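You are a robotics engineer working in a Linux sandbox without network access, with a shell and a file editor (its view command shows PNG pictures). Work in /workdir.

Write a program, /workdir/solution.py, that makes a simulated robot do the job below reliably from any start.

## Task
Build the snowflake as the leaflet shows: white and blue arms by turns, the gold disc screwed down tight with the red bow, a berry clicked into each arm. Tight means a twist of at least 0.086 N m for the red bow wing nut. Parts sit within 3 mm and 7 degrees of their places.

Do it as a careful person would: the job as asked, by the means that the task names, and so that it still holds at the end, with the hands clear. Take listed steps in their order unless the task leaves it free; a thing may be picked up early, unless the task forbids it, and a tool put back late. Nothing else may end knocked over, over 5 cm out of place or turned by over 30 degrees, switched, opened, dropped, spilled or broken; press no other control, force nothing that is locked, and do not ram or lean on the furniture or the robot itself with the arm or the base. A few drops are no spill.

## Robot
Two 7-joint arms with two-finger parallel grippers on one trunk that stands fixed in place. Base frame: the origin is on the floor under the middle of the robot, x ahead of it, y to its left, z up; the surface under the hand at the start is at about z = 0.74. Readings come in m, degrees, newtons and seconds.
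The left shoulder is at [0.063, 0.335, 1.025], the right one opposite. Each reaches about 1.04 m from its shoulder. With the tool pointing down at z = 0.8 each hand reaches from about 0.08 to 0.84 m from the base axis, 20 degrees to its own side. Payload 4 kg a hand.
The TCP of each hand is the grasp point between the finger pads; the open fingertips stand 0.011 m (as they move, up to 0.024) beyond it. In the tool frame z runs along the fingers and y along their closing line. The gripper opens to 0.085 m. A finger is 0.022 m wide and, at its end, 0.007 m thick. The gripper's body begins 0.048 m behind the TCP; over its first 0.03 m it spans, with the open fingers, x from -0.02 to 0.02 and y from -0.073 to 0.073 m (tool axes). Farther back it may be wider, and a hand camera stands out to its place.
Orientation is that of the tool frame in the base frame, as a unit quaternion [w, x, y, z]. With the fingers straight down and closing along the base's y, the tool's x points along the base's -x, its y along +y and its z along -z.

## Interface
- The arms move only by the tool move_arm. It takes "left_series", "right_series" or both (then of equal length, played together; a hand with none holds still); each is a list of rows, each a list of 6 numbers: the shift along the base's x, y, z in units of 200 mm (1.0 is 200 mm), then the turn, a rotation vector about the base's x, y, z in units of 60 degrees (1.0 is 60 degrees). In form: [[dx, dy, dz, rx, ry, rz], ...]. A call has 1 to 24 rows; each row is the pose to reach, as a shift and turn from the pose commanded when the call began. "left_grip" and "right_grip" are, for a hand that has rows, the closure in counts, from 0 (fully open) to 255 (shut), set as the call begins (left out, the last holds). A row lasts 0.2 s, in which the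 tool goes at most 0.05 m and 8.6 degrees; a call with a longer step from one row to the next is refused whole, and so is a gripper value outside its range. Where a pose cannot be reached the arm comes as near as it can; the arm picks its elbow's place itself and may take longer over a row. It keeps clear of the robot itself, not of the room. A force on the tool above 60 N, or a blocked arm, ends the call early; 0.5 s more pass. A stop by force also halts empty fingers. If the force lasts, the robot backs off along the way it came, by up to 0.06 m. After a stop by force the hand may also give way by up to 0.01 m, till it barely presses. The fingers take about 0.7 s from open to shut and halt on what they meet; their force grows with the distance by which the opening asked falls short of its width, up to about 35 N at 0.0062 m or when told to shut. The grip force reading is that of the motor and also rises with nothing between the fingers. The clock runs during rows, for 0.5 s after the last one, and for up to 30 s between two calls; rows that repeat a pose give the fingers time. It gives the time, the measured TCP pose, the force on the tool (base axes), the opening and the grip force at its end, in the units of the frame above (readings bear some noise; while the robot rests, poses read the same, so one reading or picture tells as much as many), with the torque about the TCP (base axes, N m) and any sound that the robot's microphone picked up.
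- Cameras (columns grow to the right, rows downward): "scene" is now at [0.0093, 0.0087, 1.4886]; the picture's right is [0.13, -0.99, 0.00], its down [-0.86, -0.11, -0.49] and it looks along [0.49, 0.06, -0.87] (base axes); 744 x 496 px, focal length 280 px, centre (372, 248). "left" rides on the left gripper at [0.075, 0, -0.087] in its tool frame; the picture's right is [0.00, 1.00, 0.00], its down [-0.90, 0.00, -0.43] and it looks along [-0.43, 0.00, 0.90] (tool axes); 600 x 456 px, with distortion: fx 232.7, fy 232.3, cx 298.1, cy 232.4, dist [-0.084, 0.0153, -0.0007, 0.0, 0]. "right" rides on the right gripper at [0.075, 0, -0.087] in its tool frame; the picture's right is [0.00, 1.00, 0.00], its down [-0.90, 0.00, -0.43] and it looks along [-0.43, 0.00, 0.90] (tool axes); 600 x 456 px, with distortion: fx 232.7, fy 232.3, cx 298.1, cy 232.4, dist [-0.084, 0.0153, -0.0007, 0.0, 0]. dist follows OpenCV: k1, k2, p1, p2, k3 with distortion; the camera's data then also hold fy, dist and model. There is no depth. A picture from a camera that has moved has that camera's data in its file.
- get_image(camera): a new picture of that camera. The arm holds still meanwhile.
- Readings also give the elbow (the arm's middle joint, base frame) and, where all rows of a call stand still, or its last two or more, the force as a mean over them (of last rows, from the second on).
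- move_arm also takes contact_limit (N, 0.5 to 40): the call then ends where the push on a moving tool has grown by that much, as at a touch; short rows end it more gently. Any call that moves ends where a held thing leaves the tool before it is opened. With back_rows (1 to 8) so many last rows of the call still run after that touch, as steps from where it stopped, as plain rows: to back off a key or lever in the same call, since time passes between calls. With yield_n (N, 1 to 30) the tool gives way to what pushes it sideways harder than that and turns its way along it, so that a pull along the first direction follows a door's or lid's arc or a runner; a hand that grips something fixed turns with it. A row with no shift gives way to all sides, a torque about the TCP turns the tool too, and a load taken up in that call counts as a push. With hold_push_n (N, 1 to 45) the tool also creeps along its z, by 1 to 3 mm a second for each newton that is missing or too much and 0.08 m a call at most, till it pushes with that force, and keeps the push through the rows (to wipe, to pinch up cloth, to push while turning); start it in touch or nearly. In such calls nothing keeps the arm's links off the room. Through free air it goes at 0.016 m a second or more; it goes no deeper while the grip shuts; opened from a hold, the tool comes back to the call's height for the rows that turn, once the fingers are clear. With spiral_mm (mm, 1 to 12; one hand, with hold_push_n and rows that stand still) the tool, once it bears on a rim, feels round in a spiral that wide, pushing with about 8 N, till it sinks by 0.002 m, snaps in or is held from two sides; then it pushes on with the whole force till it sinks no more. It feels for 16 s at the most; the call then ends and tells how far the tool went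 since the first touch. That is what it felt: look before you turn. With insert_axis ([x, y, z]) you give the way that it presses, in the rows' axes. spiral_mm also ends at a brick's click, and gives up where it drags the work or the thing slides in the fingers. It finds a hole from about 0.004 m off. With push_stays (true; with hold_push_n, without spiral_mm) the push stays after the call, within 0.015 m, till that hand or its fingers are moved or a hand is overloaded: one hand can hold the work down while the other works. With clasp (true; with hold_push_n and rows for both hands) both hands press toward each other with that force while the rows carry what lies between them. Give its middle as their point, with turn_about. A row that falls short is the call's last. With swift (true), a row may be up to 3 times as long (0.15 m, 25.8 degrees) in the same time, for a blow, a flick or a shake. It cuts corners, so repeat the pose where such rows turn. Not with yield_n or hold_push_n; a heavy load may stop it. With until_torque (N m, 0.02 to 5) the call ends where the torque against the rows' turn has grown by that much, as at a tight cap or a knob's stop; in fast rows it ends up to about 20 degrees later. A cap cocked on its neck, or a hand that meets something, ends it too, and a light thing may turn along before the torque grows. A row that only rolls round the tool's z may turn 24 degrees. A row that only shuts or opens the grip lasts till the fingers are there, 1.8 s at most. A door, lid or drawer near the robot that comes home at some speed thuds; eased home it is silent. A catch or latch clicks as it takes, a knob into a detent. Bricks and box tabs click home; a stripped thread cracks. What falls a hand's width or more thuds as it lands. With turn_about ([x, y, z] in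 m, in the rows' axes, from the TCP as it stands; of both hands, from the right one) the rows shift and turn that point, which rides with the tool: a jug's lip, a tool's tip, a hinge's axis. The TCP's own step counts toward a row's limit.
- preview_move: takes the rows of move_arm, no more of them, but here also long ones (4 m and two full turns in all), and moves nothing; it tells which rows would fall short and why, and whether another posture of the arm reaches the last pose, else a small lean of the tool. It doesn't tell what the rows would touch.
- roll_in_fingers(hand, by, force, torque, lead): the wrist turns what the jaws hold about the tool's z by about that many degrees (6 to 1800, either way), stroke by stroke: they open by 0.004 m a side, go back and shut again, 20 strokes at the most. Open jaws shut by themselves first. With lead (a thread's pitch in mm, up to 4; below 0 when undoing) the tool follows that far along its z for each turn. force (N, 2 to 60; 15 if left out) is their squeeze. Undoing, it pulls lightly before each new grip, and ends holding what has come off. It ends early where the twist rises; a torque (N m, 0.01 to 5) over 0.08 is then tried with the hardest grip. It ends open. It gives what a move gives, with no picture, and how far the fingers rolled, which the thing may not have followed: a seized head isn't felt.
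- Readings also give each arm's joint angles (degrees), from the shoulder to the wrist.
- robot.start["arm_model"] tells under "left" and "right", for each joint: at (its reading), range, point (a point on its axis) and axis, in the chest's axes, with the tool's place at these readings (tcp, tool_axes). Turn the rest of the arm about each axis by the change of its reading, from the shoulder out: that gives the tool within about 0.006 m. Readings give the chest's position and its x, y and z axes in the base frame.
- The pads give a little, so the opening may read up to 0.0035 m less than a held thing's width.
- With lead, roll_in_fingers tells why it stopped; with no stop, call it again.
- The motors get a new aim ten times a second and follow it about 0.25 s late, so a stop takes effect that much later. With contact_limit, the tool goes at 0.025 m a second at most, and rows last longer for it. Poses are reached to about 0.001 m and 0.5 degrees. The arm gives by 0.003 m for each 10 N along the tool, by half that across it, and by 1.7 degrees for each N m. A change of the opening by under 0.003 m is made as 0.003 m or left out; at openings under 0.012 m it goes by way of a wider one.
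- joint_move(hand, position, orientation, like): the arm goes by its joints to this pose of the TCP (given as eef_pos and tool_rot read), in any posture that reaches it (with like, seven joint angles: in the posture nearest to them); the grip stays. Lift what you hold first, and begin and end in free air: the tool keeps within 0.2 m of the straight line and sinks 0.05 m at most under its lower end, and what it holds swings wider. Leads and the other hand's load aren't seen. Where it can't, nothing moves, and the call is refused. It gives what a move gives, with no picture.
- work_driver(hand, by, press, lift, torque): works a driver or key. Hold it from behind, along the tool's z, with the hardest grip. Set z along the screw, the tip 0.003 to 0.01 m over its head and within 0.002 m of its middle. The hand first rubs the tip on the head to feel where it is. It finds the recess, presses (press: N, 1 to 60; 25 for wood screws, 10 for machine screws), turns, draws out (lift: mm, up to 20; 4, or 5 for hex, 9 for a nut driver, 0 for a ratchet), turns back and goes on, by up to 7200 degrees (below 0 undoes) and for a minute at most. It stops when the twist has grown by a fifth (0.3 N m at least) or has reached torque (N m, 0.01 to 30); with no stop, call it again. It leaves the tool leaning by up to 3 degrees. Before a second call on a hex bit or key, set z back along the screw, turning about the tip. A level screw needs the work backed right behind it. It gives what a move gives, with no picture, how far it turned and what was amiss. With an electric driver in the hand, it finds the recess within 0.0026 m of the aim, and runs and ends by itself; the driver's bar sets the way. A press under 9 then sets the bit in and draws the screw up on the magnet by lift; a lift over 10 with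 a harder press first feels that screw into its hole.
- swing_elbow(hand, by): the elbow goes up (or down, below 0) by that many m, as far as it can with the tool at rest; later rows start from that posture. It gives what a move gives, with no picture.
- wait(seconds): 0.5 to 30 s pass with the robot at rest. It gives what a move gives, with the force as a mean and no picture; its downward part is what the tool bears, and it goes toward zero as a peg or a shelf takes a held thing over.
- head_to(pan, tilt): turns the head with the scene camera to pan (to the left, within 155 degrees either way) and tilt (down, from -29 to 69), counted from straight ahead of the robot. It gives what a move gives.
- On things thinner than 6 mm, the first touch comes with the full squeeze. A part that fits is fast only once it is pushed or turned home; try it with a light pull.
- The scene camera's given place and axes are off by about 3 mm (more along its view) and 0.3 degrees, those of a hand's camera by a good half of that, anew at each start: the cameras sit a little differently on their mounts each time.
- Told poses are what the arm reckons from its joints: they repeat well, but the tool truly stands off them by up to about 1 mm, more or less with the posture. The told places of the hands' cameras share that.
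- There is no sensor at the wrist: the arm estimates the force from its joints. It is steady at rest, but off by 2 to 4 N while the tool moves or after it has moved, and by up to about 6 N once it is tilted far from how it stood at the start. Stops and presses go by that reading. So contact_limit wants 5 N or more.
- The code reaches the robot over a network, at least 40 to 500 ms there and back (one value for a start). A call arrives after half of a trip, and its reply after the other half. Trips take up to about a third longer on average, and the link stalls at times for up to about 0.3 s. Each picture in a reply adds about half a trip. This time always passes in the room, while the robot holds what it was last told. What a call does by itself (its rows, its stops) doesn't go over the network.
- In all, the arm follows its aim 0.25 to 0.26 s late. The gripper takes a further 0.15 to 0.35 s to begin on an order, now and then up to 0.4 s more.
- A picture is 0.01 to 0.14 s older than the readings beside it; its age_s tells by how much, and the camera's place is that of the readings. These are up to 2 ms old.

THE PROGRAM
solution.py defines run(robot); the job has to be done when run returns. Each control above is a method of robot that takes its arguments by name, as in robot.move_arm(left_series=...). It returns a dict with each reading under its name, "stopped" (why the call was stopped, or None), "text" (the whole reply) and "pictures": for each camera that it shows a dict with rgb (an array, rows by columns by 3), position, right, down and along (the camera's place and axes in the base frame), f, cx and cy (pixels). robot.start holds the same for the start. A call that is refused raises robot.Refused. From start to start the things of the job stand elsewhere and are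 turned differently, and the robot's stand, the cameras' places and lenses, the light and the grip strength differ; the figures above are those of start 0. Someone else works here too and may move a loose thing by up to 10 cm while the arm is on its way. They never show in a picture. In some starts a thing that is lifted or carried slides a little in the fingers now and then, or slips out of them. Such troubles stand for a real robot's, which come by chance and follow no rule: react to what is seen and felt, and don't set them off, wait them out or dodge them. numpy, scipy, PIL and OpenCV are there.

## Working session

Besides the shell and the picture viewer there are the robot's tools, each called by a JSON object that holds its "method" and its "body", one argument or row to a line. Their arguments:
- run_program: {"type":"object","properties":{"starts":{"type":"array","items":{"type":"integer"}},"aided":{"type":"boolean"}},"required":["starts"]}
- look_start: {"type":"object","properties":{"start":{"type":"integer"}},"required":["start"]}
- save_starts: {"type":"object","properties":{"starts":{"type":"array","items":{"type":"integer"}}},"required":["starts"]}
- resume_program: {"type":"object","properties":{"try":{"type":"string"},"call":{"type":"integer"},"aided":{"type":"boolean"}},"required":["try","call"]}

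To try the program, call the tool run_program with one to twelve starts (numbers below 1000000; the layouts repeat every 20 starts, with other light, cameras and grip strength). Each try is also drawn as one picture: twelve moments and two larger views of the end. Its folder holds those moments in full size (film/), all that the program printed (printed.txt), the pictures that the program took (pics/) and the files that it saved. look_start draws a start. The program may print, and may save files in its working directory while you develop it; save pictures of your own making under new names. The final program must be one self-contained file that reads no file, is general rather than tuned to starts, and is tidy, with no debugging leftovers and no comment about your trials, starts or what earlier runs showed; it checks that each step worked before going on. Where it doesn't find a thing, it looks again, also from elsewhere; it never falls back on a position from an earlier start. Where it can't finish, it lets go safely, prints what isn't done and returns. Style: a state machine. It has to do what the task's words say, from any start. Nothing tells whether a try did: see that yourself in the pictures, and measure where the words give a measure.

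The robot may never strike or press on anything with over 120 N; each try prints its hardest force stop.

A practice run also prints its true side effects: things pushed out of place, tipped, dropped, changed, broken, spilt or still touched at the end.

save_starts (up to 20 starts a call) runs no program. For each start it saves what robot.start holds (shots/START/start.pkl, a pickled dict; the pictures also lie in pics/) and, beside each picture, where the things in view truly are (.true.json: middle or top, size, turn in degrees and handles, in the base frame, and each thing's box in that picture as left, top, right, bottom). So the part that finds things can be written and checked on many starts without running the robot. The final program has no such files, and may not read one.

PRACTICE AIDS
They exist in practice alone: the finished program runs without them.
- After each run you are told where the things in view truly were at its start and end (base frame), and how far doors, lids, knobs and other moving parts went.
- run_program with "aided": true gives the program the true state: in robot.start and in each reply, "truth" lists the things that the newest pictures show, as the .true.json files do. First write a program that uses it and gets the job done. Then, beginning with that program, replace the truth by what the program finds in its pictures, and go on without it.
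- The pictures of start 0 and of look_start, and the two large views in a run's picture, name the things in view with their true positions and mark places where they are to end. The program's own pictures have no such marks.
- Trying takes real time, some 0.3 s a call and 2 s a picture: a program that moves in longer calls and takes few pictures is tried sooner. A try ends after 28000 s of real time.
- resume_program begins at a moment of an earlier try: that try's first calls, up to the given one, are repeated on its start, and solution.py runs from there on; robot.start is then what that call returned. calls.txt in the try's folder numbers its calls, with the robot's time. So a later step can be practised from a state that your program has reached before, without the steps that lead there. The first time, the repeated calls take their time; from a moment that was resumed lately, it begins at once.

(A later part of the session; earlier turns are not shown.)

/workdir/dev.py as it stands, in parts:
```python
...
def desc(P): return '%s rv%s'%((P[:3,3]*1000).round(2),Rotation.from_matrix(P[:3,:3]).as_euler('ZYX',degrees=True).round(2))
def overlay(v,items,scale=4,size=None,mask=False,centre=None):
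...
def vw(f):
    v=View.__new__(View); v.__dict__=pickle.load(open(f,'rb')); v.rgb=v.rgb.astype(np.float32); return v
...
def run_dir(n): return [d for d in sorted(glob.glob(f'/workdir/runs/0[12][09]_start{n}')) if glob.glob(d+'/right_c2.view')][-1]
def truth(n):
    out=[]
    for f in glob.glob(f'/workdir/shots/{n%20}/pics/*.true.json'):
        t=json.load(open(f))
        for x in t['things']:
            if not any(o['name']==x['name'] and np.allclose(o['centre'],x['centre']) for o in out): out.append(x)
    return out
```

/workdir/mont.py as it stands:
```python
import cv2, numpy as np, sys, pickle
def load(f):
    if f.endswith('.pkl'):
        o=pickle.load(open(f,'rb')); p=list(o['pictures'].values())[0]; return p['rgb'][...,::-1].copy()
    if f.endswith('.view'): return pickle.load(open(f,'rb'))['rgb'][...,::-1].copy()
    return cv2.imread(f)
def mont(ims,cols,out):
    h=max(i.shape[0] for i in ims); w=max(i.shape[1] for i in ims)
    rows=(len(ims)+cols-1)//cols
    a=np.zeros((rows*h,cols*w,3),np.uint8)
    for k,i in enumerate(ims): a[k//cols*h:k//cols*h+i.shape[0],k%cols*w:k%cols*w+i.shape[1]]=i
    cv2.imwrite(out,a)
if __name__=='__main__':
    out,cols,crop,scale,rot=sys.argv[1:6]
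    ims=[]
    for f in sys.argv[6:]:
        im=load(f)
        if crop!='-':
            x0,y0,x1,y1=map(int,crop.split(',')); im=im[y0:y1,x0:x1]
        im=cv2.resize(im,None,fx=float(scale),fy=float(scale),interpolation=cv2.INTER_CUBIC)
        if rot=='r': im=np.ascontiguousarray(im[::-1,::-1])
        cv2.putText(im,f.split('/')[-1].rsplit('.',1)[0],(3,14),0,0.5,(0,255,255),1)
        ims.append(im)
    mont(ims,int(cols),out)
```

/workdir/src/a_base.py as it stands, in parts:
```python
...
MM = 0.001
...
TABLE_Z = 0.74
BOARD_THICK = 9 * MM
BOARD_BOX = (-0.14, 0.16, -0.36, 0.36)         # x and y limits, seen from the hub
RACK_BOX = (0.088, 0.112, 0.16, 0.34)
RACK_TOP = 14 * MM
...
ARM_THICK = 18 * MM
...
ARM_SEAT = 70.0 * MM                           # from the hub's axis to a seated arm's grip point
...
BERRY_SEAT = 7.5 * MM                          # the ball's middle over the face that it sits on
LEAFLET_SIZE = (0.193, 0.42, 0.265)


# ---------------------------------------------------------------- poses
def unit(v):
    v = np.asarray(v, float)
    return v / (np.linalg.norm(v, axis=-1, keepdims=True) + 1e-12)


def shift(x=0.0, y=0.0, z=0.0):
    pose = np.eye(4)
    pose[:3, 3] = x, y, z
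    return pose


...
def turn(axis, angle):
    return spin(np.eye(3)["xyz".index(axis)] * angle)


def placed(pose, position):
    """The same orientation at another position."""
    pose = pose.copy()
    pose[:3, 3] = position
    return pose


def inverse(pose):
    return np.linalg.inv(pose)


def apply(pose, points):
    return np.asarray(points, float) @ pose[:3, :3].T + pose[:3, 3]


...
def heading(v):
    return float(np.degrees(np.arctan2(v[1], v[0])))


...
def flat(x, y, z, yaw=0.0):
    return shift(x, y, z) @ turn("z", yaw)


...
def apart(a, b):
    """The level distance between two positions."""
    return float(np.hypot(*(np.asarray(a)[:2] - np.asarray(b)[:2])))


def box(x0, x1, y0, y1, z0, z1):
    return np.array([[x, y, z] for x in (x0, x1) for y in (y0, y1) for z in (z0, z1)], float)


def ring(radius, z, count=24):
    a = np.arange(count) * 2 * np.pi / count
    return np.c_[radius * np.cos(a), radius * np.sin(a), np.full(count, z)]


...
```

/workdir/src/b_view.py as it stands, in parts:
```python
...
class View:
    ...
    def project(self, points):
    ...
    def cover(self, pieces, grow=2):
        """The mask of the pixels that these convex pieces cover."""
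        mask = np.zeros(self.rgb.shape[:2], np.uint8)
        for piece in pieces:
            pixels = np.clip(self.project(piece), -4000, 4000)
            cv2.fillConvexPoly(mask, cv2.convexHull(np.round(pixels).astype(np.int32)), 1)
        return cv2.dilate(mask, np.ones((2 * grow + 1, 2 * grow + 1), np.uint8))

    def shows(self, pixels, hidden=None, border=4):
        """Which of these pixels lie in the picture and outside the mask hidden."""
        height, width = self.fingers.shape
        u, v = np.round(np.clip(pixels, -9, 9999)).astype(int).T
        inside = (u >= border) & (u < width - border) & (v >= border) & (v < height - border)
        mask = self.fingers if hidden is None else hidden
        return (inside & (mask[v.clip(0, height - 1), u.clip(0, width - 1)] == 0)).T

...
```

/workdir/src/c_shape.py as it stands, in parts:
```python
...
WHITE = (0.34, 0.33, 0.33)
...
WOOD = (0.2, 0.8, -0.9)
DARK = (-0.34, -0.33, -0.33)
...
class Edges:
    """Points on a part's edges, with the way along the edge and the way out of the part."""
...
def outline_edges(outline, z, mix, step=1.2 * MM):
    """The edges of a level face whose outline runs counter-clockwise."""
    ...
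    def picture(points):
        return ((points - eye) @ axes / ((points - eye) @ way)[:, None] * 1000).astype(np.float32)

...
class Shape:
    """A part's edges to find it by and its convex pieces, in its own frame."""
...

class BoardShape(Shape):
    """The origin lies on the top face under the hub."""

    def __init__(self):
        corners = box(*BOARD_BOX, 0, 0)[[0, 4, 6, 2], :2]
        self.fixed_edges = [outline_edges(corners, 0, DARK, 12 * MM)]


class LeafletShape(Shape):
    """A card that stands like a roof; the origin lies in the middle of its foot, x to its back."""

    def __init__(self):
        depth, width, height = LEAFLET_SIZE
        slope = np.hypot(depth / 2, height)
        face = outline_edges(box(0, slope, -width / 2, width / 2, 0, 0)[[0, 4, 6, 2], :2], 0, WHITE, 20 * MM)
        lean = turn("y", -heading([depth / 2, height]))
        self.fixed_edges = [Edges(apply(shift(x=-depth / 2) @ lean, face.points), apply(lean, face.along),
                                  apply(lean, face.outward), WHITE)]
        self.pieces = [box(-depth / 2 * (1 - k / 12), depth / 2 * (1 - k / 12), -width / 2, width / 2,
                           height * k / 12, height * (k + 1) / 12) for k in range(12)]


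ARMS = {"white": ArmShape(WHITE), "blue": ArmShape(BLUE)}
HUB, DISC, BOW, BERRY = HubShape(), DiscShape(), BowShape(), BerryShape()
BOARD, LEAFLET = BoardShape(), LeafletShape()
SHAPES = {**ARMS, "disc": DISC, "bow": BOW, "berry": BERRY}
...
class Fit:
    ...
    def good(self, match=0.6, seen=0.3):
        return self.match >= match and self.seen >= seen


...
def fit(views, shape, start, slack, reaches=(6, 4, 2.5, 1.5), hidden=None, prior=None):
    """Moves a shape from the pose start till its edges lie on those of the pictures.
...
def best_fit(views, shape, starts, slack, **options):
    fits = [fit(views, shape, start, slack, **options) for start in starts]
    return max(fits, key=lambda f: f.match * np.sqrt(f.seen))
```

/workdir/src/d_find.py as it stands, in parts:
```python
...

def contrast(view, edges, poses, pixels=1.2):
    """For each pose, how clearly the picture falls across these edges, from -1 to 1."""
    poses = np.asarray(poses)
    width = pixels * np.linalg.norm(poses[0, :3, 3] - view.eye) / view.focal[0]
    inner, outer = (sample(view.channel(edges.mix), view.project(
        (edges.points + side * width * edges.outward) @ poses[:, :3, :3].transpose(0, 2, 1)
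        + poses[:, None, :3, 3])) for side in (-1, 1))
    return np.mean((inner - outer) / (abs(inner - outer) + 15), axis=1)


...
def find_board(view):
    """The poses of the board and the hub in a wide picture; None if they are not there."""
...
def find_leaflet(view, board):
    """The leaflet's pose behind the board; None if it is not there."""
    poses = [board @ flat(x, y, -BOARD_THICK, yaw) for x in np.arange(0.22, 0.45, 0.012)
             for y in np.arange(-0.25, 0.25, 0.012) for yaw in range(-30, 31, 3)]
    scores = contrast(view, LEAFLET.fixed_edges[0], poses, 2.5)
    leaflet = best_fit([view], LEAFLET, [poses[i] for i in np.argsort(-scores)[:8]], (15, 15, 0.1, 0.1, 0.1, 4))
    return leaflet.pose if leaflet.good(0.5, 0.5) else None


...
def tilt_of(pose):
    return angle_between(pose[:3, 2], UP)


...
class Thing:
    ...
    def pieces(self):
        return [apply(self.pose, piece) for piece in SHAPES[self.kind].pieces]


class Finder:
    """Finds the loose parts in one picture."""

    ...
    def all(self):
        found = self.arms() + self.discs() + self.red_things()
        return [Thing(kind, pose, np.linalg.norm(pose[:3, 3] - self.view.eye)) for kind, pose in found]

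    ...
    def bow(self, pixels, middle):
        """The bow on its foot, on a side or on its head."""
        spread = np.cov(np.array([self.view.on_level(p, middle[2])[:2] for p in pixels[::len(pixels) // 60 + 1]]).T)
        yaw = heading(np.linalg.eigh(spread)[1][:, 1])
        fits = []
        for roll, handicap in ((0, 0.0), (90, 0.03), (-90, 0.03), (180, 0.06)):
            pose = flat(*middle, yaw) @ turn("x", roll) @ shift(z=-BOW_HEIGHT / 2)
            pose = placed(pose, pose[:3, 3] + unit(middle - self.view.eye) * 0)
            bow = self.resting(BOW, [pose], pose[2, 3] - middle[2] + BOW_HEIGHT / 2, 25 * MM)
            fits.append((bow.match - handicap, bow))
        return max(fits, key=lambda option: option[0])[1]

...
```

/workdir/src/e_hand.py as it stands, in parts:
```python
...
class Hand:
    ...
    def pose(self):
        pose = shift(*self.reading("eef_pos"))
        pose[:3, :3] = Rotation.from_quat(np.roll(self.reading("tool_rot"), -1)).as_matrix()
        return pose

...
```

```bash
cd /workdir && python3 - <<'EOF'
s=open('/workdir/src/c_shape.py').read()
a=s.index('class LeafletShape'); b=s.index('ARMS = {"white"')
s=s[:a]+'''class LeafletShape(Shape):
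    """A card that leans back on a stand; the origin lies in the middle of its foot, x to its back."""

    def __init__(self):
        depth, width, height = LEAFLET_SIZE
        foot, run = shift(-depth / 2, 0, 5 * MM), [LEAFLET_LEAN, height - 5 * MM]
        corners = box(0, np.hypot(*run), -width / 2, width / 2, 0, 0)[[0, 4, 6, 2], :2]
        face, lean = outline_edges(corners, 0, WHITE, 20 * MM), turn("y", -heading(run))
        self.fixed_edges = [Edges(apply(foot @ lean, face.points), apply(lean, face.along),
                                  apply(lean, face.outward), WHITE)]
        self.pieces = [box(LEAFLET_LEAN * k / 16 - depth / 2, depth / 2, -width / 2, width / 2,
                           height * k / 16, height * (k + 1) / 16) for k in range(16)]


'''+s[b:]
open('/workdir/src/c_shape.py','w').write(s)
s=open('/workdir/src/a_base.py').read()
s=s.replace("LEAFLET_SIZE = (0.193, 0.42, 0.265)\n","LEAFLET_SIZE = (0.193, 0.42, 0.265)\nLEAFLET_LEAN = 0.15                            # how far its top stands behind its foot\n")
open('/workdir/src/a_base.py','w').write(s)
s=open('/workdir/src/d_find.py').read()
s=s.replace("np.arange(-0.25, 0.25, 0.012) for yaw in range(-30, 31, 3)]","np.arange(-0.3, 0.3, 0.012) for yaw in range(-30, 31, 3)]").replace("leaflet.good(0.5, 0.5)","leaflet.good(0.55, 0.5)").replace("np.argsort(-scores)[:8]","np.argsort(-scores)[:20]")
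open('/workdir/src/d_find.py','w').write(s)
EOF
cat > x/t6.py <<'EOF'
from dev import *
for n in range(12):
    v=vw(run_dir(n)+'/scene.view'); t=time.time()
    b,h=find_board(v); l=find_leaflet(v,b)
    print(n,l is not None and desc(inverse(b)@l),l is not None and fit([v],LEAFLET,l,(15,15,.1,.1,.1,4)).match,round(time.time()-t,1))
EOF
./py x/t6.py
cat > x/t7.py <<'EOF'
from dev import *
for n in range(12):
  d=run_dir(n); hub=[x for x in truth(n) if 'hub' in x['name']][0]['centre']
  for h in ('left','right'):
    vs=[vw(f'{d}/{h}_c{i}.view') for i in range(3)]
    fs=[best_fit([v],HUB,[flat(hub[0]+a,hub[1]+b,.766) for a in (-.003,.003) for b in (-.003,.003)],(4,4,3,.5,.5,3)) for v in vs]
    A=np.vstack([np.c_[np.eye(3)[:,:2],v.tool[:3,:3]] for v in vs]); y=np.concatenate([f.pose[:3,3]-[0,0,.766] for f in fs])
    s=np.linalg.lstsq(A,y,rcond=None)[0]
    print(n,h[0],'hub err',((s[:2]-hub[:2])*1000).round(1),'e',(s[2:]*1000).round(1),'res',((A@s-y)*1000).round(1),np.round([f.match for f in fs],2),np.round([heading(f.pose[:3,0]) for f in fs],1))
EOF
./py x/t7.py
```

```text
0 [311.21   2.71  -8.99] rv[-10.76   0.01   0.01] 1.0 1.8
1 [311.98 -17.39  -9.01] rv[-5.46  0.01  0.  ] 1.0 1.5
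2 [284.05 -32.08  -8.99] rv[ 0.02  0.02 -0.  ] 0.9027777777777778 1.5
3 [318.64  -4.05  -9.  ] rv[-12.44   0.01  -0.02] 1.0 1.6
4 False False 1.8
5 [302.08  -2.05  -8.95] rv[-6.57  0.03  0.01] 0.6944444444444444 1.6
6 [291.02   1.45  -8.98] rv[-3.43  0.01 -0.01] 1.0 1.2
7 [ 297.27 -118.29   -8.99] rv[4.56 0.   0.01] 1.0 1.4
8 [306.7   63.85  -9.  ] rv[3.98 0.   0.01] 1.0 1.3
9 [287.33  31.93  -8.98] rv[-0.28  0.02 -0.01] 1.0 1.3
10 [315.6  -29.81  -8.99] rv[-1.91  0.01 -0.  ] 1.0 1.1
11 [300.86 -26.43  -9.01] rv[-1.17 -0.    0.03] 0.9861111111111112 1.2
0 l hub err [-1.2  0. ] e [ 2.8 -2.  -3.9] res [-0.1  0.  -0.   0.1  0.1  0.2 -0.  -0.1 -0.2] [0.99 1.   1.  ] [-0.1 -0.  -0.1]
0 r hub err [-0.5 -0.1] e [0.6 0.2 0.2] res [-0.  -0.   0.1  0.   0.   0.1  0.  -0.  -0.2] [1. 1. 1.] [-0.2 -0.2 -0.2]
1 l hub err [-0.9  0.5] e [-1.1  0.3  2.3] res [ 0.  -0.  -0.1 -0.1 -0.   0.   0.   0.   0.1] [1. 1. 1.] [0. 0. 0.]
1 r hub err [-0.3  0.2] e [-2.1  0.4  1.2] res [ 0.   0.  -0.1 -0.  -0.1 -0.  -0.   0.   0.1] [1. 1. 1.] [0.1 0.1 0.1]
2 l hub err [0.7 0.2] e [-2.4 -2.3  0.7] res [-0.   0.  -0.1  0.1 -0.   0.1 -0.  -0.  -0. ] [1. 1. 1.] [ 0.1 -0.  -0. ]
2 r hub err [0.5 0. ] e [-0.7 -2.7  1.9] res [ 0.1 -0.1  0.1 -0.2 -0.  -0.   0.1  0.1 -0. ] [1. 1. 1.] [ 0. -0. -0.]
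3 l hub err [-1.   1.1] e [2.2 0.4 0.5] res [ 0.2 -0.1  0.2 -0.   0.2  0.1 -0.2 -0.  -0.2] [1. 1. 1.] [-0. -0. -0.]
3 r hub err [-0.2  0.3] e [-1.9  1.   0.8] res [ 0.  -0.   0.1 -0.   0.   0.  -0.  -0.  -0.1] [1. 1. 1.] [0.1 0.1 0.1]
4 l hub err [ 0.5 -0.3] e [ 0.5 -0.  -0.9] res [-0.2 -0.  -0.4  0.1 -0.1  0.1  0.1  0.1  0.3] [1. 1. 1.] [0.1 0.2 0. ]
4 r hub err [0.4 0.3] e [-0.6  3.  -2.4] res [-0.1  0.1 -0.   0.  -0.1 -0.2  0.1  0.   0.2] [1. 1. 1.] [0.1 0.1 0.1]
5 l hub err [-0.6  1. ] e [-0.1 -1.6 -1. ] res [ 0.   0.1 -0.5 -0.  -0.   0.2  0.  -0.   0.3] [1. 1. 1.] [-0.2 -0.2 -0.2]
5 r hub err [-0.3 -0. ] e [-1.6 -0.1  1.1] res [ 0.   0.1 -0.  -0.1 -0.   0.1  0.  -0.1 -0. ] [1.   1.   0.99] [-0.2 -0.1 -0.1]
6 l hub err [-0.6  0.7] e [-2.9  2.   0.6] res [ 0.2  0.1 -0.2 -0.1  0.1  0.2 -0.1 -0.1  0. ] [1. 1. 1.] [-0.1 -0.1 -0.1]
6 r hub err [-0.5  0.5] e [ 3.6 -0.4 -3.4] res [-0.  -0.1 -0.1  0.1  0.1  0.1 -0.1  0.1 -0. ] [1. 1. 1.] [-0.1 -0.1 -0.1]
7 l hub err [-0.4 -0.1] e [-1.5 -0.8 -0.7] res [ 0.   0.1 -0.1  0.1 -0.1 -0.  -0.1  0.   0.1] [1.   0.99 1.  ] [-0.  -0.  -0.1]
7 r hub err [-0.4  0.5] e [ 0.2 -0.8  3.3] res [-0.  -0.   0.1 -0.   0.  -0.1  0.  -0.  -0. ] [1. 1. 1.] [-0.1 -0.2 -0.2]
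8 l hub err [-0.4 -0.6] e [ 2.4  1.1 -6.3] res [ 0.1  0.1 -0.2  0.  -0.2  0.1 -0.1  0.1  0. ] [1. 1. 1.] [-0.  -0.  -0.1]
8 r hub err [-0.  -0.9] e [-1.4 -2.5  0.5] res [-0.1 -0.  -0.3  0.1  0.2  0.2  0.  -0.1  0.1] [0.99 1.   1.  ] [-0.1 -0.3 -0.3]
9 l hub err [0.7 0.4] e [ 1.8  0.5 -1.3] res [ 0.   0.1 -0.2  0.  -0.1  0.1 -0.1  0.   0.1] [1. 1. 1.] [-0.  0. -0.]
9 r hub err [ 0.5 -0.3] e [-0.5 -1.7  1. ] res [ 0.1 -0.   0.3 -0.1 -0.  -0.2  0.   0.1 -0.1] [1. 1. 1.] [0.  0.  0.1]
10 l hub err [0.3 0.5] e [ 1.   0.2 -3.4] res [-0.  -0.   0.   0.   0.   0.1 -0.  -0.  -0.1] [1. 1. 1.] [-0.  0. -0.]
10 r hub err [0.1 0.1] e [ 1.3 -0.8 -3.1] res [-0.   0.  -0.   0.1 -0.   0.  -0.1 -0.   0. ] [0.99 1.   1.  ] [ 0. -0.  0.]
11 l hub err [-0.8  0. ] e [ 1.6 -1.5  1.9] res [-0. -0.  0.  0.  0. -0. -0. -0.  0.] [0.99 1.   1.  ] [-0.   0.1 -0. ]
11 r hub err [-0.5  0.7] e [ 2.2 -3.2 -0.5] res [-0.1 -0.   0.1  0.   0.1 -0.1  0.  -0.1  0. ] [0.99 1.   0.99] [-0.2 -0.2 -0.3]
```

```bash
cd /workdir && python3 - <<'EOF'
s=open('/workdir/src/c_shape.py').read()
a=s.index('class BoardShape'); b=s.index('class LeafletShape')
s=s[:a]+'''class BoardShape(Shape):
    """The work board with its berry rack; the origin lies on the top face under the hub."""

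    def __init__(self):
        self.fixed_edges = [outline_edges(rectangle(*BOARD_BOX), 0, DARK, 12 * MM),
                            outline_edges(rectangle(*RACK_BOX), RACK_TOP, WOOD, 6 * MM)]
        self.pieces = [box(*BOARD_BOX, -BOARD_THICK, 0), box(*RACK_BOX, 0, RACK_TOP)]


'''+s[b:]
s=s.replace("corners = box(0, np.hypot(*run), -width / 2, width / 2, 0, 0)[[0, 4, 6, 2], :2]","corners = rectangle(0, np.hypot(*run), -width / 2, width / 2)")
open('/workdir/src/c_shape.py','w').write(s)
s=open('/workdir/src/a_base.py').read()
s=s.replace('''def ring(''','''def rectangle(x0, x1, y0, y1):
    return np.array([[x0, y0], [x1, y0], [x1, y1], [x0, y1]])


def ring(''')
open('/workdir/src/a_base.py','w').write(s)
s=open('/workdir/src/d_find.py').read()
s=s.replace('''    leaflet = best_fit([view], LEAFLET, [poses[i] for i in np.argsort(-scores)[:20]], (15, 15, 0.1, 0.1, 0.1, 4))
''','''    slack = (15, 15, 0.1, 0.1, 0.1, 4)
    rough = best_fit([view], LEAFLET, [poses[i] for i in np.argsort(-scores)[:10]], slack).pose
    near = [rough @ shift(x * MM, y * MM) for x in range(-9, 10, 3) for y in range(-9, 10, 3)]
    leaflet = best_fit([view], LEAFLET, near, slack, reaches=(2, 1.5))
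''')
open('/workdir/src/d_find.py','w').write(s)
EOF
cat >> dev.py <<'EOF'
def calibrated(n):
    d=run_dir(n); hub=[x for x in truth(n) if 'hub' in x['name']][0]['centre']; out={}
    for h in ('left','right'):
        vs=[vw(f'{d}/{h}_c{i}.view') for i in range(3)]
        fs=[best_fit([v],HUB,[flat(hub[0]+a,hub[1]+b,.766) for a in (-.003,.003) for b in (-.003,.003)],(4,4,3,.5,.5,3)) for v in vs]
        A=np.vstack([np.c_[np.eye(3)[:,:2],v.tool[:3,:3]] for v in vs]); y=np.concatenate([f.pose[:3,3]-[0,0,.766] for f in fs])
        s=np.linalg.lstsq(A,y,rcond=None)[0]
        for k in ('s0','s1','c0','c1','c2'):
            v=vw(f'{d}/{h}_{k}.view'); v.eye=v.eye-v.tool[:3,:3]@s[2:]; v.pose[:3,3]=v.eye; out[h[0]+k]=v
    return out,hub
EOF
cat > x/t6.py <<'EOF'
from dev import *
W={}
for n in range(12):
    v=vw(run_dir(n)+'/scene.view'); t=time.time()
    b,h=find_board(v); l=find_leaflet(v,b)
    vs,hub=calibrated(n)
    f=fit([vs[k] for k in ('ls0','ls1','rs0','rs1')],BOARD,flat(*hub[:2],.749),(3,3,.1,.1,.1,1))
    s=Shape(); s.fixed_edges=BOARD.fixed_edges[1:]
    r=fit([vs[k] for k in ('ls0','ls1')],s,flat(*hub[:2],.749),(3,3,.1,.1,.1,.01))
    print(n,l is not None and round(fit([v],LEAFLET,l,(15,15,.1,.1,.1,4)).match,2),desc(shift(-hub[0],-hub[1])@f.pose),np.round(f.matches,1),desc(shift(-hub[0],-hub[1])@r.pose)[:16],r.match)
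    W[n]=(f.pose,f.pose@inverse(b)@l)
pickle.dump(W,open('x/W.pkl','wb'))
EOF
./py x/t6.py
```

```text
0 1.0 [ -0.12   0.54 748.9 ] rv[-0.19  0.1   0.07] [0.9 0.4 0.6 0.5 0.4 0.  0.8 0.2] [  0.54   1.44 7 0.5
1 1.0 [ -0.34   0.89 748.96] rv[0.07 0.04 0.14] [0.6 0.4 0.5 0.5 0.6 0.  0.9 0.5] [ -1.93  -1.23 7 0.5220588235294118
2 0.9 [  1.7    1.22 748.95] rv[ 0.07 -0.01  0.15] [0.8 0.4 0.4 0.5 0.9 0.  0.9 0.1] [  0.17  -2.48 7 0.6838235294117647
3 1.0 [ -0.04   0.24 748.96] rv[-0.01  0.05  0.02] [0.6 0.4 0.6 0.4 0.5 0.  0.7 0.5] [ -1.97  -1.21 7 0.5220588235294118
4 0.5 [  0.88   0.   748.94] rv[0.04 0.04 0.08] [0.8 0.1 0.8 0.5 0.8 0.  0.7 0.4] [ -0.08   1.28 7 0.4485294117647059
5 0.65 [ -0.48  -1.18 749.  ] rv[-0.14  0.04  0.01] [0.3 0.5 0.7 0.4 0.1 0.  0.5 0.1] [ -1.14   1.19 7 0.5441176470588235
6 1.0 [  0.22   0.29 748.94] rv[-0.12  0.03  0.06] [0.7 0.5 0.7 0.5 0.3 0.  0.8 0.5] [ -0.62  -1.83 7 0.8014705882352942
7 1.0 [  1.09   0.47 748.92] rv[-0.11  0.1  -0.11] [0.9 0.4 0.5 0.5 0.9 0.  0.7 0.1] [  0.14   1.59 7 0.4852941176470588
8 1.0 [  0.09  -1.49 748.9 ] rv[-0.14  0.06  0.02] [0.7 0.3 0.6 0.5 0.9 0.  0.8 0.1] [ -0.7    0.78 7 0.5735294117647058
9 1.0 [  0.84  -0.62 748.95] rv[-0.01 -0.   -0.07] [0.5 0.1 0.9 0.1 0.7 0.  0.7 0.5] [  0.69   1.61 7 0.5735294117647058
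10 1.0 [  1.09   0.95 748.94] rv[-0.01  0.04 -0.06] [0.7 0.  0.9 0.  0.5 0.  0.5 0.5] [  0.65  -2.15 7 0.6985294117647058
11 0.99 [  0.58   0.42 748.95] rv[ 0.   -0.02 -0.  ] [0.7 0.4 0.4 0.5 0.1 0.  0.5 0.5] [ -0.84  -1.78 7 0.6029411764705882
```

```bash
cd /workdir && python3 - <<'EOF'
s=open('/workdir/src/c_shape.py').read()
s=s.replace('''[outline_edges(rectangle(*BOARD_BOX), 0, DARK, 12 * MM),
                            outline_edges(rectangle(*RACK_BOX), RACK_TOP, WOOD, 6 * MM)]''','''[outline_edges(rectangle(*BOARD_BOX), 0, DARK, 12 * MM)]''')
open('/workdir/src/c_shape.py','w').write(s)
EOF
cat > x/t6.py <<'EOF'
from dev import *
ims=[]
for n in (4,5):
    v=vw(run_dir(n)+'/scene.view'); t=time.time()
    b,h=find_board(v); l=find_leaflet(v,b); print(desc(l))
    ims.append(overlay(v,[(LEAFLET,l)],scale=4,size=220))
    f=fit([v],LEAFLET,l,(15,15,3,1,1,4)); print(desc(f.pose),f.match)
mont(ims,2,'v/m.png')
EOF
./py x/t6.py
```

```text
Traceback (most recent call last):
  File "/workdir/x/t6.py", line 5, in <module>
    b,h=find_board(v); l=find_leaflet(v,b); print(desc(l))
                                                  ~~~~^^^
  File "/workdir/dev.py", line 11, in desc
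    def desc(P): return '%s rv%s'%((P[:3,3]*1000).round(2),Rotation.from_matrix(P[:3,:3]).as_euler('ZYX',degrees=True).round(2))
                                    ~^^^^^^
TypeError: 'NoneType' object is not subscriptable
```

View /workdir/v/m.png

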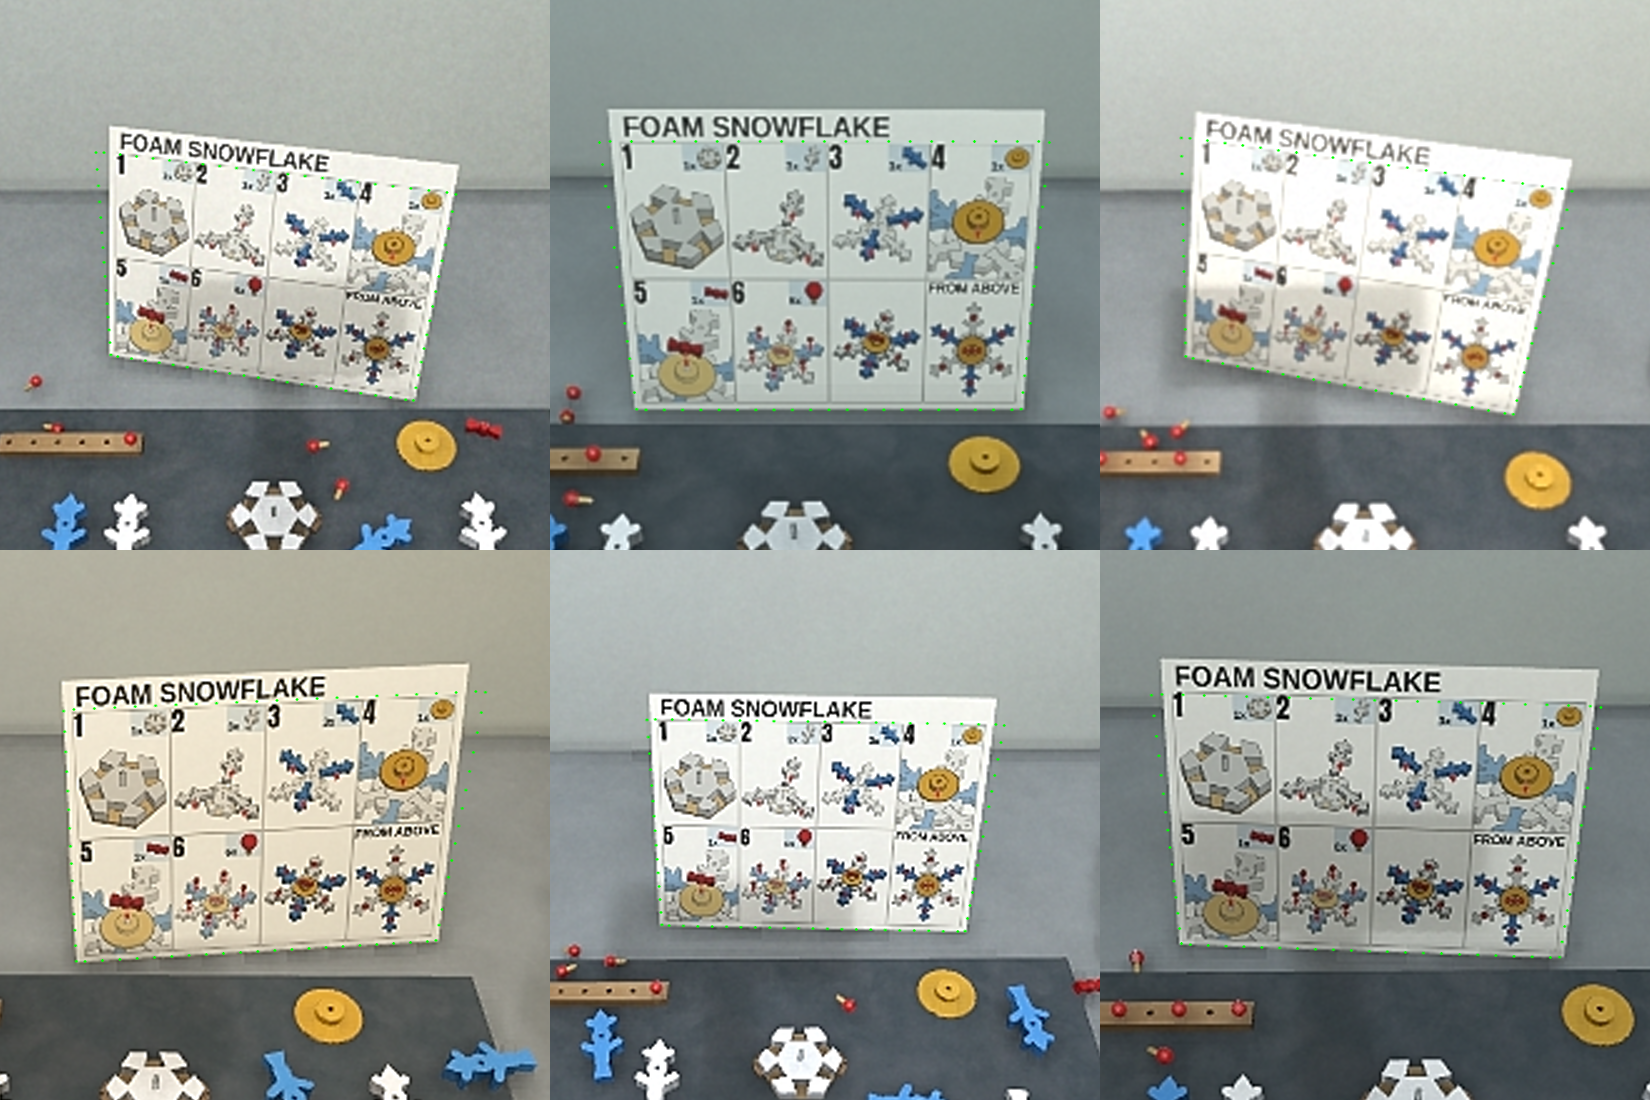

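```bash
cd /workdir && python3 - <<'EOF'
s=open('/workdir/src/d_find.py').read()
s=s.replace("slack = (15, 15, 0.1, 0.1, 0.1, 4)","slack = (15, 15, 8, 0.3, 0.3, 4)")
s=s.replace("return leaflet.pose if leaflet.good(0.55, 0.5) else None","""upright = flat(*leaflet.pose[:2, 3], TABLE_Z, heading(leaflet.pose[:3, 0]))
    return upright if leaflet.good(0.55, 0.5) else None""")
s=s.replace("""            pose = placed(pose, pose[:3, 3] + unit(middle - self.view.eye) * 0)
""","")
open('/workdir/src/d_find.py','w').write(s)
EOF
cat > src/f_bench.py <<'EOF'
# ---------------------------------------------------------------- what is on the table

COUNTS = {"white": 3, "blue": 3, "disc": 1, "bow": 1, "berry": 6}


class Relief:
    """The heights of everything on the table, seen from above."""
    CELL = 1.5 * MM
    CORNER = np.array([0.0, -0.9])

    def __init__(self):
        self.heights = np.full((800, 1200), TABLE_Z, np.float32)

    def add(self, pieces, margin=0.0):
        for piece in pieces:
            widened = (piece[:, None, :2] + ring(margin, 0, 8)[:, :2]).reshape(-1, 2)
            hull = cv2.convexHull(np.round((widened - self.CORNER)[:, ::-1] / self.CELL).astype(np.int32))
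            left, top, width, height = cv2.boundingRect(hull)
            part = self.heights[max(top, 0):max(top + height, 0), max(left, 0):max(left + width, 0)]
            if part.size:
                layer = cv2.fillConvexPoly(np.zeros_like(part), hull - [max(left, 0), max(top, 0)], piece[:, 2].max())
                np.maximum(part, layer, out=part)
        return self

    def at(self, points):
        cells = np.round((points[..., :2] - self.CORNER) / self.CELL).astype(int)
        return self.heights[cells[..., 0].clip(0, 799), cells[..., 1].clip(0, 1199)]

    def room(self, points):
        """How high the lowest of these points stays over what lies under it."""
        return float((points[..., 2] - self.at(points)).min())


class Bench:
    """The board, the hub and the leaflet, the parts that are built in and those that lie loose."""

    def __init__(self, board, hub, leaflet):
        self.board, self.hub, self.leaflet = board, hub, leaflet
        self.built = {}
        self.loose = []

    def over_rack(self, point):
        x, y, _ = apply(inverse(self.board), point)
        return abs(x - np.mean(RACK_BOX[:2])) < 5 * MM and RACK_BOX[2] < y < RACK_BOX[3]

    def levels(self, point, radius):
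        """The heights of the faces within a radius of a point on which a thing may lie."""
        def outside(limits):
            x, y, _ = apply(inverse(self.board), point)
            return max(limits[0] - x, x - limits[1], limits[2] - y, y - limits[3])

        top = self.board[2, 3]
        flake = ARM_SEAT + 48 * MM if self.built else 48 * MM
        faces = [(top - BOARD_THICK, outside(BOARD_BOX) > -radius),
                 (top, outside(BOARD_BOX) < radius and outside(RACK_BOX) > -radius),
                 (top + RACK_TOP, outside(RACK_BOX) < radius),
                 (top + ARM_THICK, apart(point, self.hub[:3, 3]) < flake + radius)]
        return [height for height, near in faces if near]

    def leaflet_pieces(self):
        return [apply(self.leaflet, piece) for piece in LEAFLET.pieces]

    def relief(self, margin, without=None):
        """The heights with every thing widened by a margin, and the leaflet by more."""
        relief = Relief().add(self.leaflet_pieces(), margin + 15 * MM)
        relief.add([apply(self.board, piece) for piece in BOARD.pieces], margin)
        relief.add([apply(self.hub, piece) for piece in HUB.pieces], margin)
        for thing in self.loose + list(self.built.values()):
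            if thing is not without:
                relief.add(thing.pieces, margin)
        return relief

    def observe(self, view, held=None):
        """Brings the loose things up to date with a picture. Returns those that it shows."""
        hidden = view.fingers | view.cover(self.leaflet_pieces()[::15] + (held.pieces if held else []), 3)
        hidden |= view.cover([np.vstack(self.leaflet_pieces())], 3)
        found = [new for new in Finder(view, self, hidden).all()
                 if not any(new.same_as(old) for old in self.built.values())]
        for old in list(self.loose):
            twin = next((new for new in found if new.same_as(old)), None)
            if twin is None and self.plain_to_see(old, view, hidden):
                self.loose.remove(old)
            elif twin is not None:
                if twin.distance < 1.25 * old.distance or twin.distance < NEAR:
                    old.pose, old.distance = twin.pose, twin.distance
                found[found.index(twin)] = old
        self.loose = found + [old for old in self.loose if old not in found]
        for kind, count in COUNTS.items():
            count -= sum(thing.kind == kind for thing in self.built.values())
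            for stale in self.of_kind(kind)[count:]:
                self.loose.remove(stale)
        return found

    def plain_to_see(self, thing, view, hidden):
        sight = unit(thing.position - view.eye)
        near_enough = np.linalg.norm(thing.position - view.eye) < max(NEAR, 1.1 * thing.distance)
        return near_enough and sight[2] < -0.7 and view.shows(view.project(np.vstack(thing.pieces)), hidden, 12).all()

    def of_kind(self, kind):
        return [thing for thing in self.loose if thing.kind == kind]


EOF
python3 - <<'EOF'
s=open('/workdir/src/d_find.py').read()
s=s.replace('''        return [apply(self.pose, piece) for piece in SHAPES[self.kind].pieces]
''','''        return [apply(self.pose, piece) for piece in SHAPES[self.kind].pieces]

    def same_as(self, other):
        return self.kind == other.kind and apart(self.position, other.position) < (11 if self.kind == "berry" else 22) * MM
''')
s=s.replace('''def contrast(''','''NEAR = 0.24         # a picture from nearer than this shows a part well enough to grip it


def contrast(''',1)
open('/workdir/src/d_find.py','w').write(s)
EOF
cat >> dev.py <<'EOF'
KIND={'white snowflake arm':'white','blue snowflake arm':'blue','gold cover disc':'disc','red berry peg':'berry','red bow wing nut':'bow'}
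def middle(t):
    return apply(t.pose,{'white':[.0021,0,-.009],'blue':[.0021,0,-.009],'disc':[0,0,.007],'bow':[0,0,.007],'berry':[0,0,-.0057]}[t.kind])
def compare(things,tr,tol=.003):
    out=[]; left=list(things)
    for x in tr:
        k=KIND.get(x['name'])
        if not k: continue
        c=[t for t in left if t.kind==k and apart(middle(t),x['centre'])<.025]
        if not c: out.append(f"MISS {k} {x['centre']}"); continue
        t=min(c,key=lambda t:apart(middle(t),x['centre'])); left.remove(t)
        e=middle(t)-x['centre']; dt=tilt_of(t.pose)-x['tilt']
        if np.linalg.norm(e)>tol or abs(dt)>8: out.append(f"{k} {x['centre']} err {(e*1000).round(1)} tilt {tilt_of(t.pose):.0f}/{x['tilt']}")
    return out+[f'EXTRA {t.kind} {t.position}' for t in left]
EOF
cat > x/t8.py <<'EOF'
from dev import *
import sys
for n in map(int,sys.argv[1:]):
    v=vw(run_dir(n)+'/scene.view'); t=time.time()
    b,h=find_board(v); l=find_leaflet(v,b)
    vs,hub=calibrated(n)
    B=Bench(flat(*hub[:2],.749),flat(*hub[:2],.766),flat(*hub[:2],.749)@inverse(b)@l)
    t=time.time()
    for k in ('ls0','ls1','rs0','rs1'): B.observe(vs[k])
    print(n,round(fit([v],LEAFLET,l,(15,15,8,.3,.3,4)).match,2),round(time.time()-t,1),len(B.loose)); [print('   ',s) for s in compare(B.loose,truth(n))]
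EOF
./py x/t8.py 0 1 2 3 4 5 > /tmp/a.txt 2>&1 & ./py x/t8.py 6 7 8 9 10 11 > /tmp/b.txt 2>&1; wait; cat /tmp/a.txt /tmp/b.txt
```

```text
numpy/_core/fromnumeric.py:3860: RuntimeWarning: Mean of empty slice.
  return _methods._mean(a, axis=axis, dtype=dtype,
numpy/_core/_methods.py:136: RuntimeWarning: invalid value encountered in divide
  ret = um.true_divide(
0 1.0 12.9 14
    berry [0.464, 0.376, 0.746] err [-2.8 -2.5  4.2] tilt 117/73
    berry [0.502, 0.276, 0.757] err [-0.   1.1 -1.4] tilt 79/90
    berry [0.58, 0.321, 0.746] err [-1.7 -0.   2. ] tilt 94/73
    berry [0.476, -0.054, 0.757] err [-0.2 -0.3 -1.9] tilt 75/90
    berry [0.416, -0.079, 0.757] err [-0.6  0.8 -2.3] tilt 71/90
1 1.0 10.6 14
    white [0.606, 0.245, 0.758] err [-2.2 -2.8  2.7] tilt 0/0
    berry [0.645, 0.153, 0.757] err [-2.5 -0.5  2.6] tilt 121/90
    berry [0.751, 0.2, 0.746] err [-3.4 -0.1  0.7] tilt 81/73
    berry [0.779, 0.141, 0.746] err [-3.9  1.1  4.5] tilt 121/73
2 1.0 13.4 14
    white [0.502, 0.436, 0.754] err [ 1.1  1.8 -3.5] tilt 9/9
    blue [0.563, -0.315, 0.757] err [0.1 5.8 4.5] tilt 16/16
    berry [0.638, 0.451, 0.746] err [-0.  -0.7  4. ] tilt 115/73
    berry [0.58, 0.265, 0.757] err [ 1.1  0.8 -2.2] tilt 72/90
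    berry [0.737, 0.302, 0.746] err [-2.1  1.   4.9] tilt 126/73
    bow [0.477, -0.324, 0.752] err [ 1.1 -1.7 -6.4] tilt 15/16
3 1.0 12.9 14
    blue [0.333, -0.372, 0.758] err [0.9 2.2 3.4] tilt 1/0
    berry [0.288, 0.244, 0.757] err [-2.   1.6 -2.2] tilt 72/90
    berry [0.559, 0.248, 0.746] err [-2.3  0.1  1.6] tilt 91/73
    berry [0.527, 0.162, 0.757] err [-3.   0.7  2.5] tilt 121/90
    bow [0.442, -0.423, 0.752] err [ 1.4 -3.4 -7.2] tilt 93/19
4 1.0 12.0 14
    white [0.396, 0.333, 0.753] err [-1.  -4.1  4.3] tilt 11/12
    blue [0.425, -0.387, 0.758] err [-0.2  3.5  2. ] tilt 1/0
    berry [0.552, 0.244, 0.747] err [-1.3 -1.   1. ] tilt 94/80
    berry [0.434, 0.2, 0.757] err [ 0.4  0.4 -1.3] tilt 81/90
    bow [0.318, -0.407, 0.756] err [ 0.7 -5.1 -9.4] tilt 8/0
5 1.0 13.9 14
    berry [0.56, 0.329, 0.746] err [-1.4 -0.9  1.3] tilt 88/73
    bow [0.389, -0.318, 0.753] err [-0.1 -7.4 -8.4] tilt 24/23
numpy/_core/fromnumeric.py:3860: RuntimeWarning: Mean of empty slice.
  return _methods._mean(a, axis=axis, dtype=dtype,
numpy/_core/_methods.py:136: RuntimeWarning: invalid value encountered in divide
  ret = um.true_divide(
6 1.0 9.8 14
    white [0.492, 0.204, 0.758] err [-0.1  3.9 -4.4] tilt 2/0
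    berry [0.666, 0.144, 0.746] err [-0.5  0.8  1.4] tilt 88/73
7 1.0 12.3 14
    MISS berry [0.389, 0.149, 0.757]
    berry [0.649, 0.252, 0.746] err [-2.5 -3.5  4.4] tilt 120/73
    berry [0.669, 0.182, 0.746] err [-0.3 -1.   1.4] tilt 88/73
    EXTRA berry [0.6245 0.2207 0.7567]
8 1.0 12.0 14
    white [0.555, 0.319, 0.757] err [-1.1 -3.   0.7] tilt 10/10
    berry [0.433, 0.275, 0.757] err [-0.5 -0.2 -2.2] tilt 71/90
    berry [0.658, 0.161, 0.757] err [-1.2 -0.5  0.5] tilt 100/90
    berry [0.628, 0.155, 0.765] err [ 4.4 -1.4  8.5] tilt 121/0
9 1.0 10.8 14
    berry [0.262, 0.116, 0.757] err [ 1.  -0.6 -1.4] tilt 79/90
10 1.0 11.4 14
    white [0.322, 0.278, 0.758] err [-0.2  3.4 -6. ] tilt 2/0
    MISS berry [0.562, 0.334, 0.746]
    bow [0.54, -0.424, 0.752] err [ 2.2 -3.1 -5.5] tilt 15/15
    EXTRA berry [0.561  0.2492 0.7567]
11 1.0 12.0 14
    white [0.455, 0.196, 0.758] err [-1.1  3.3 -4.3] tilt 1/0
    MISS berry [0.572, 0.15, 0.757]
    bow [0.472, -0.527, 0.747] err [-0.9  0.7 -0. ] tilt 3/90
    EXTRA berry [0.7292 0.1229 0.7477]
```

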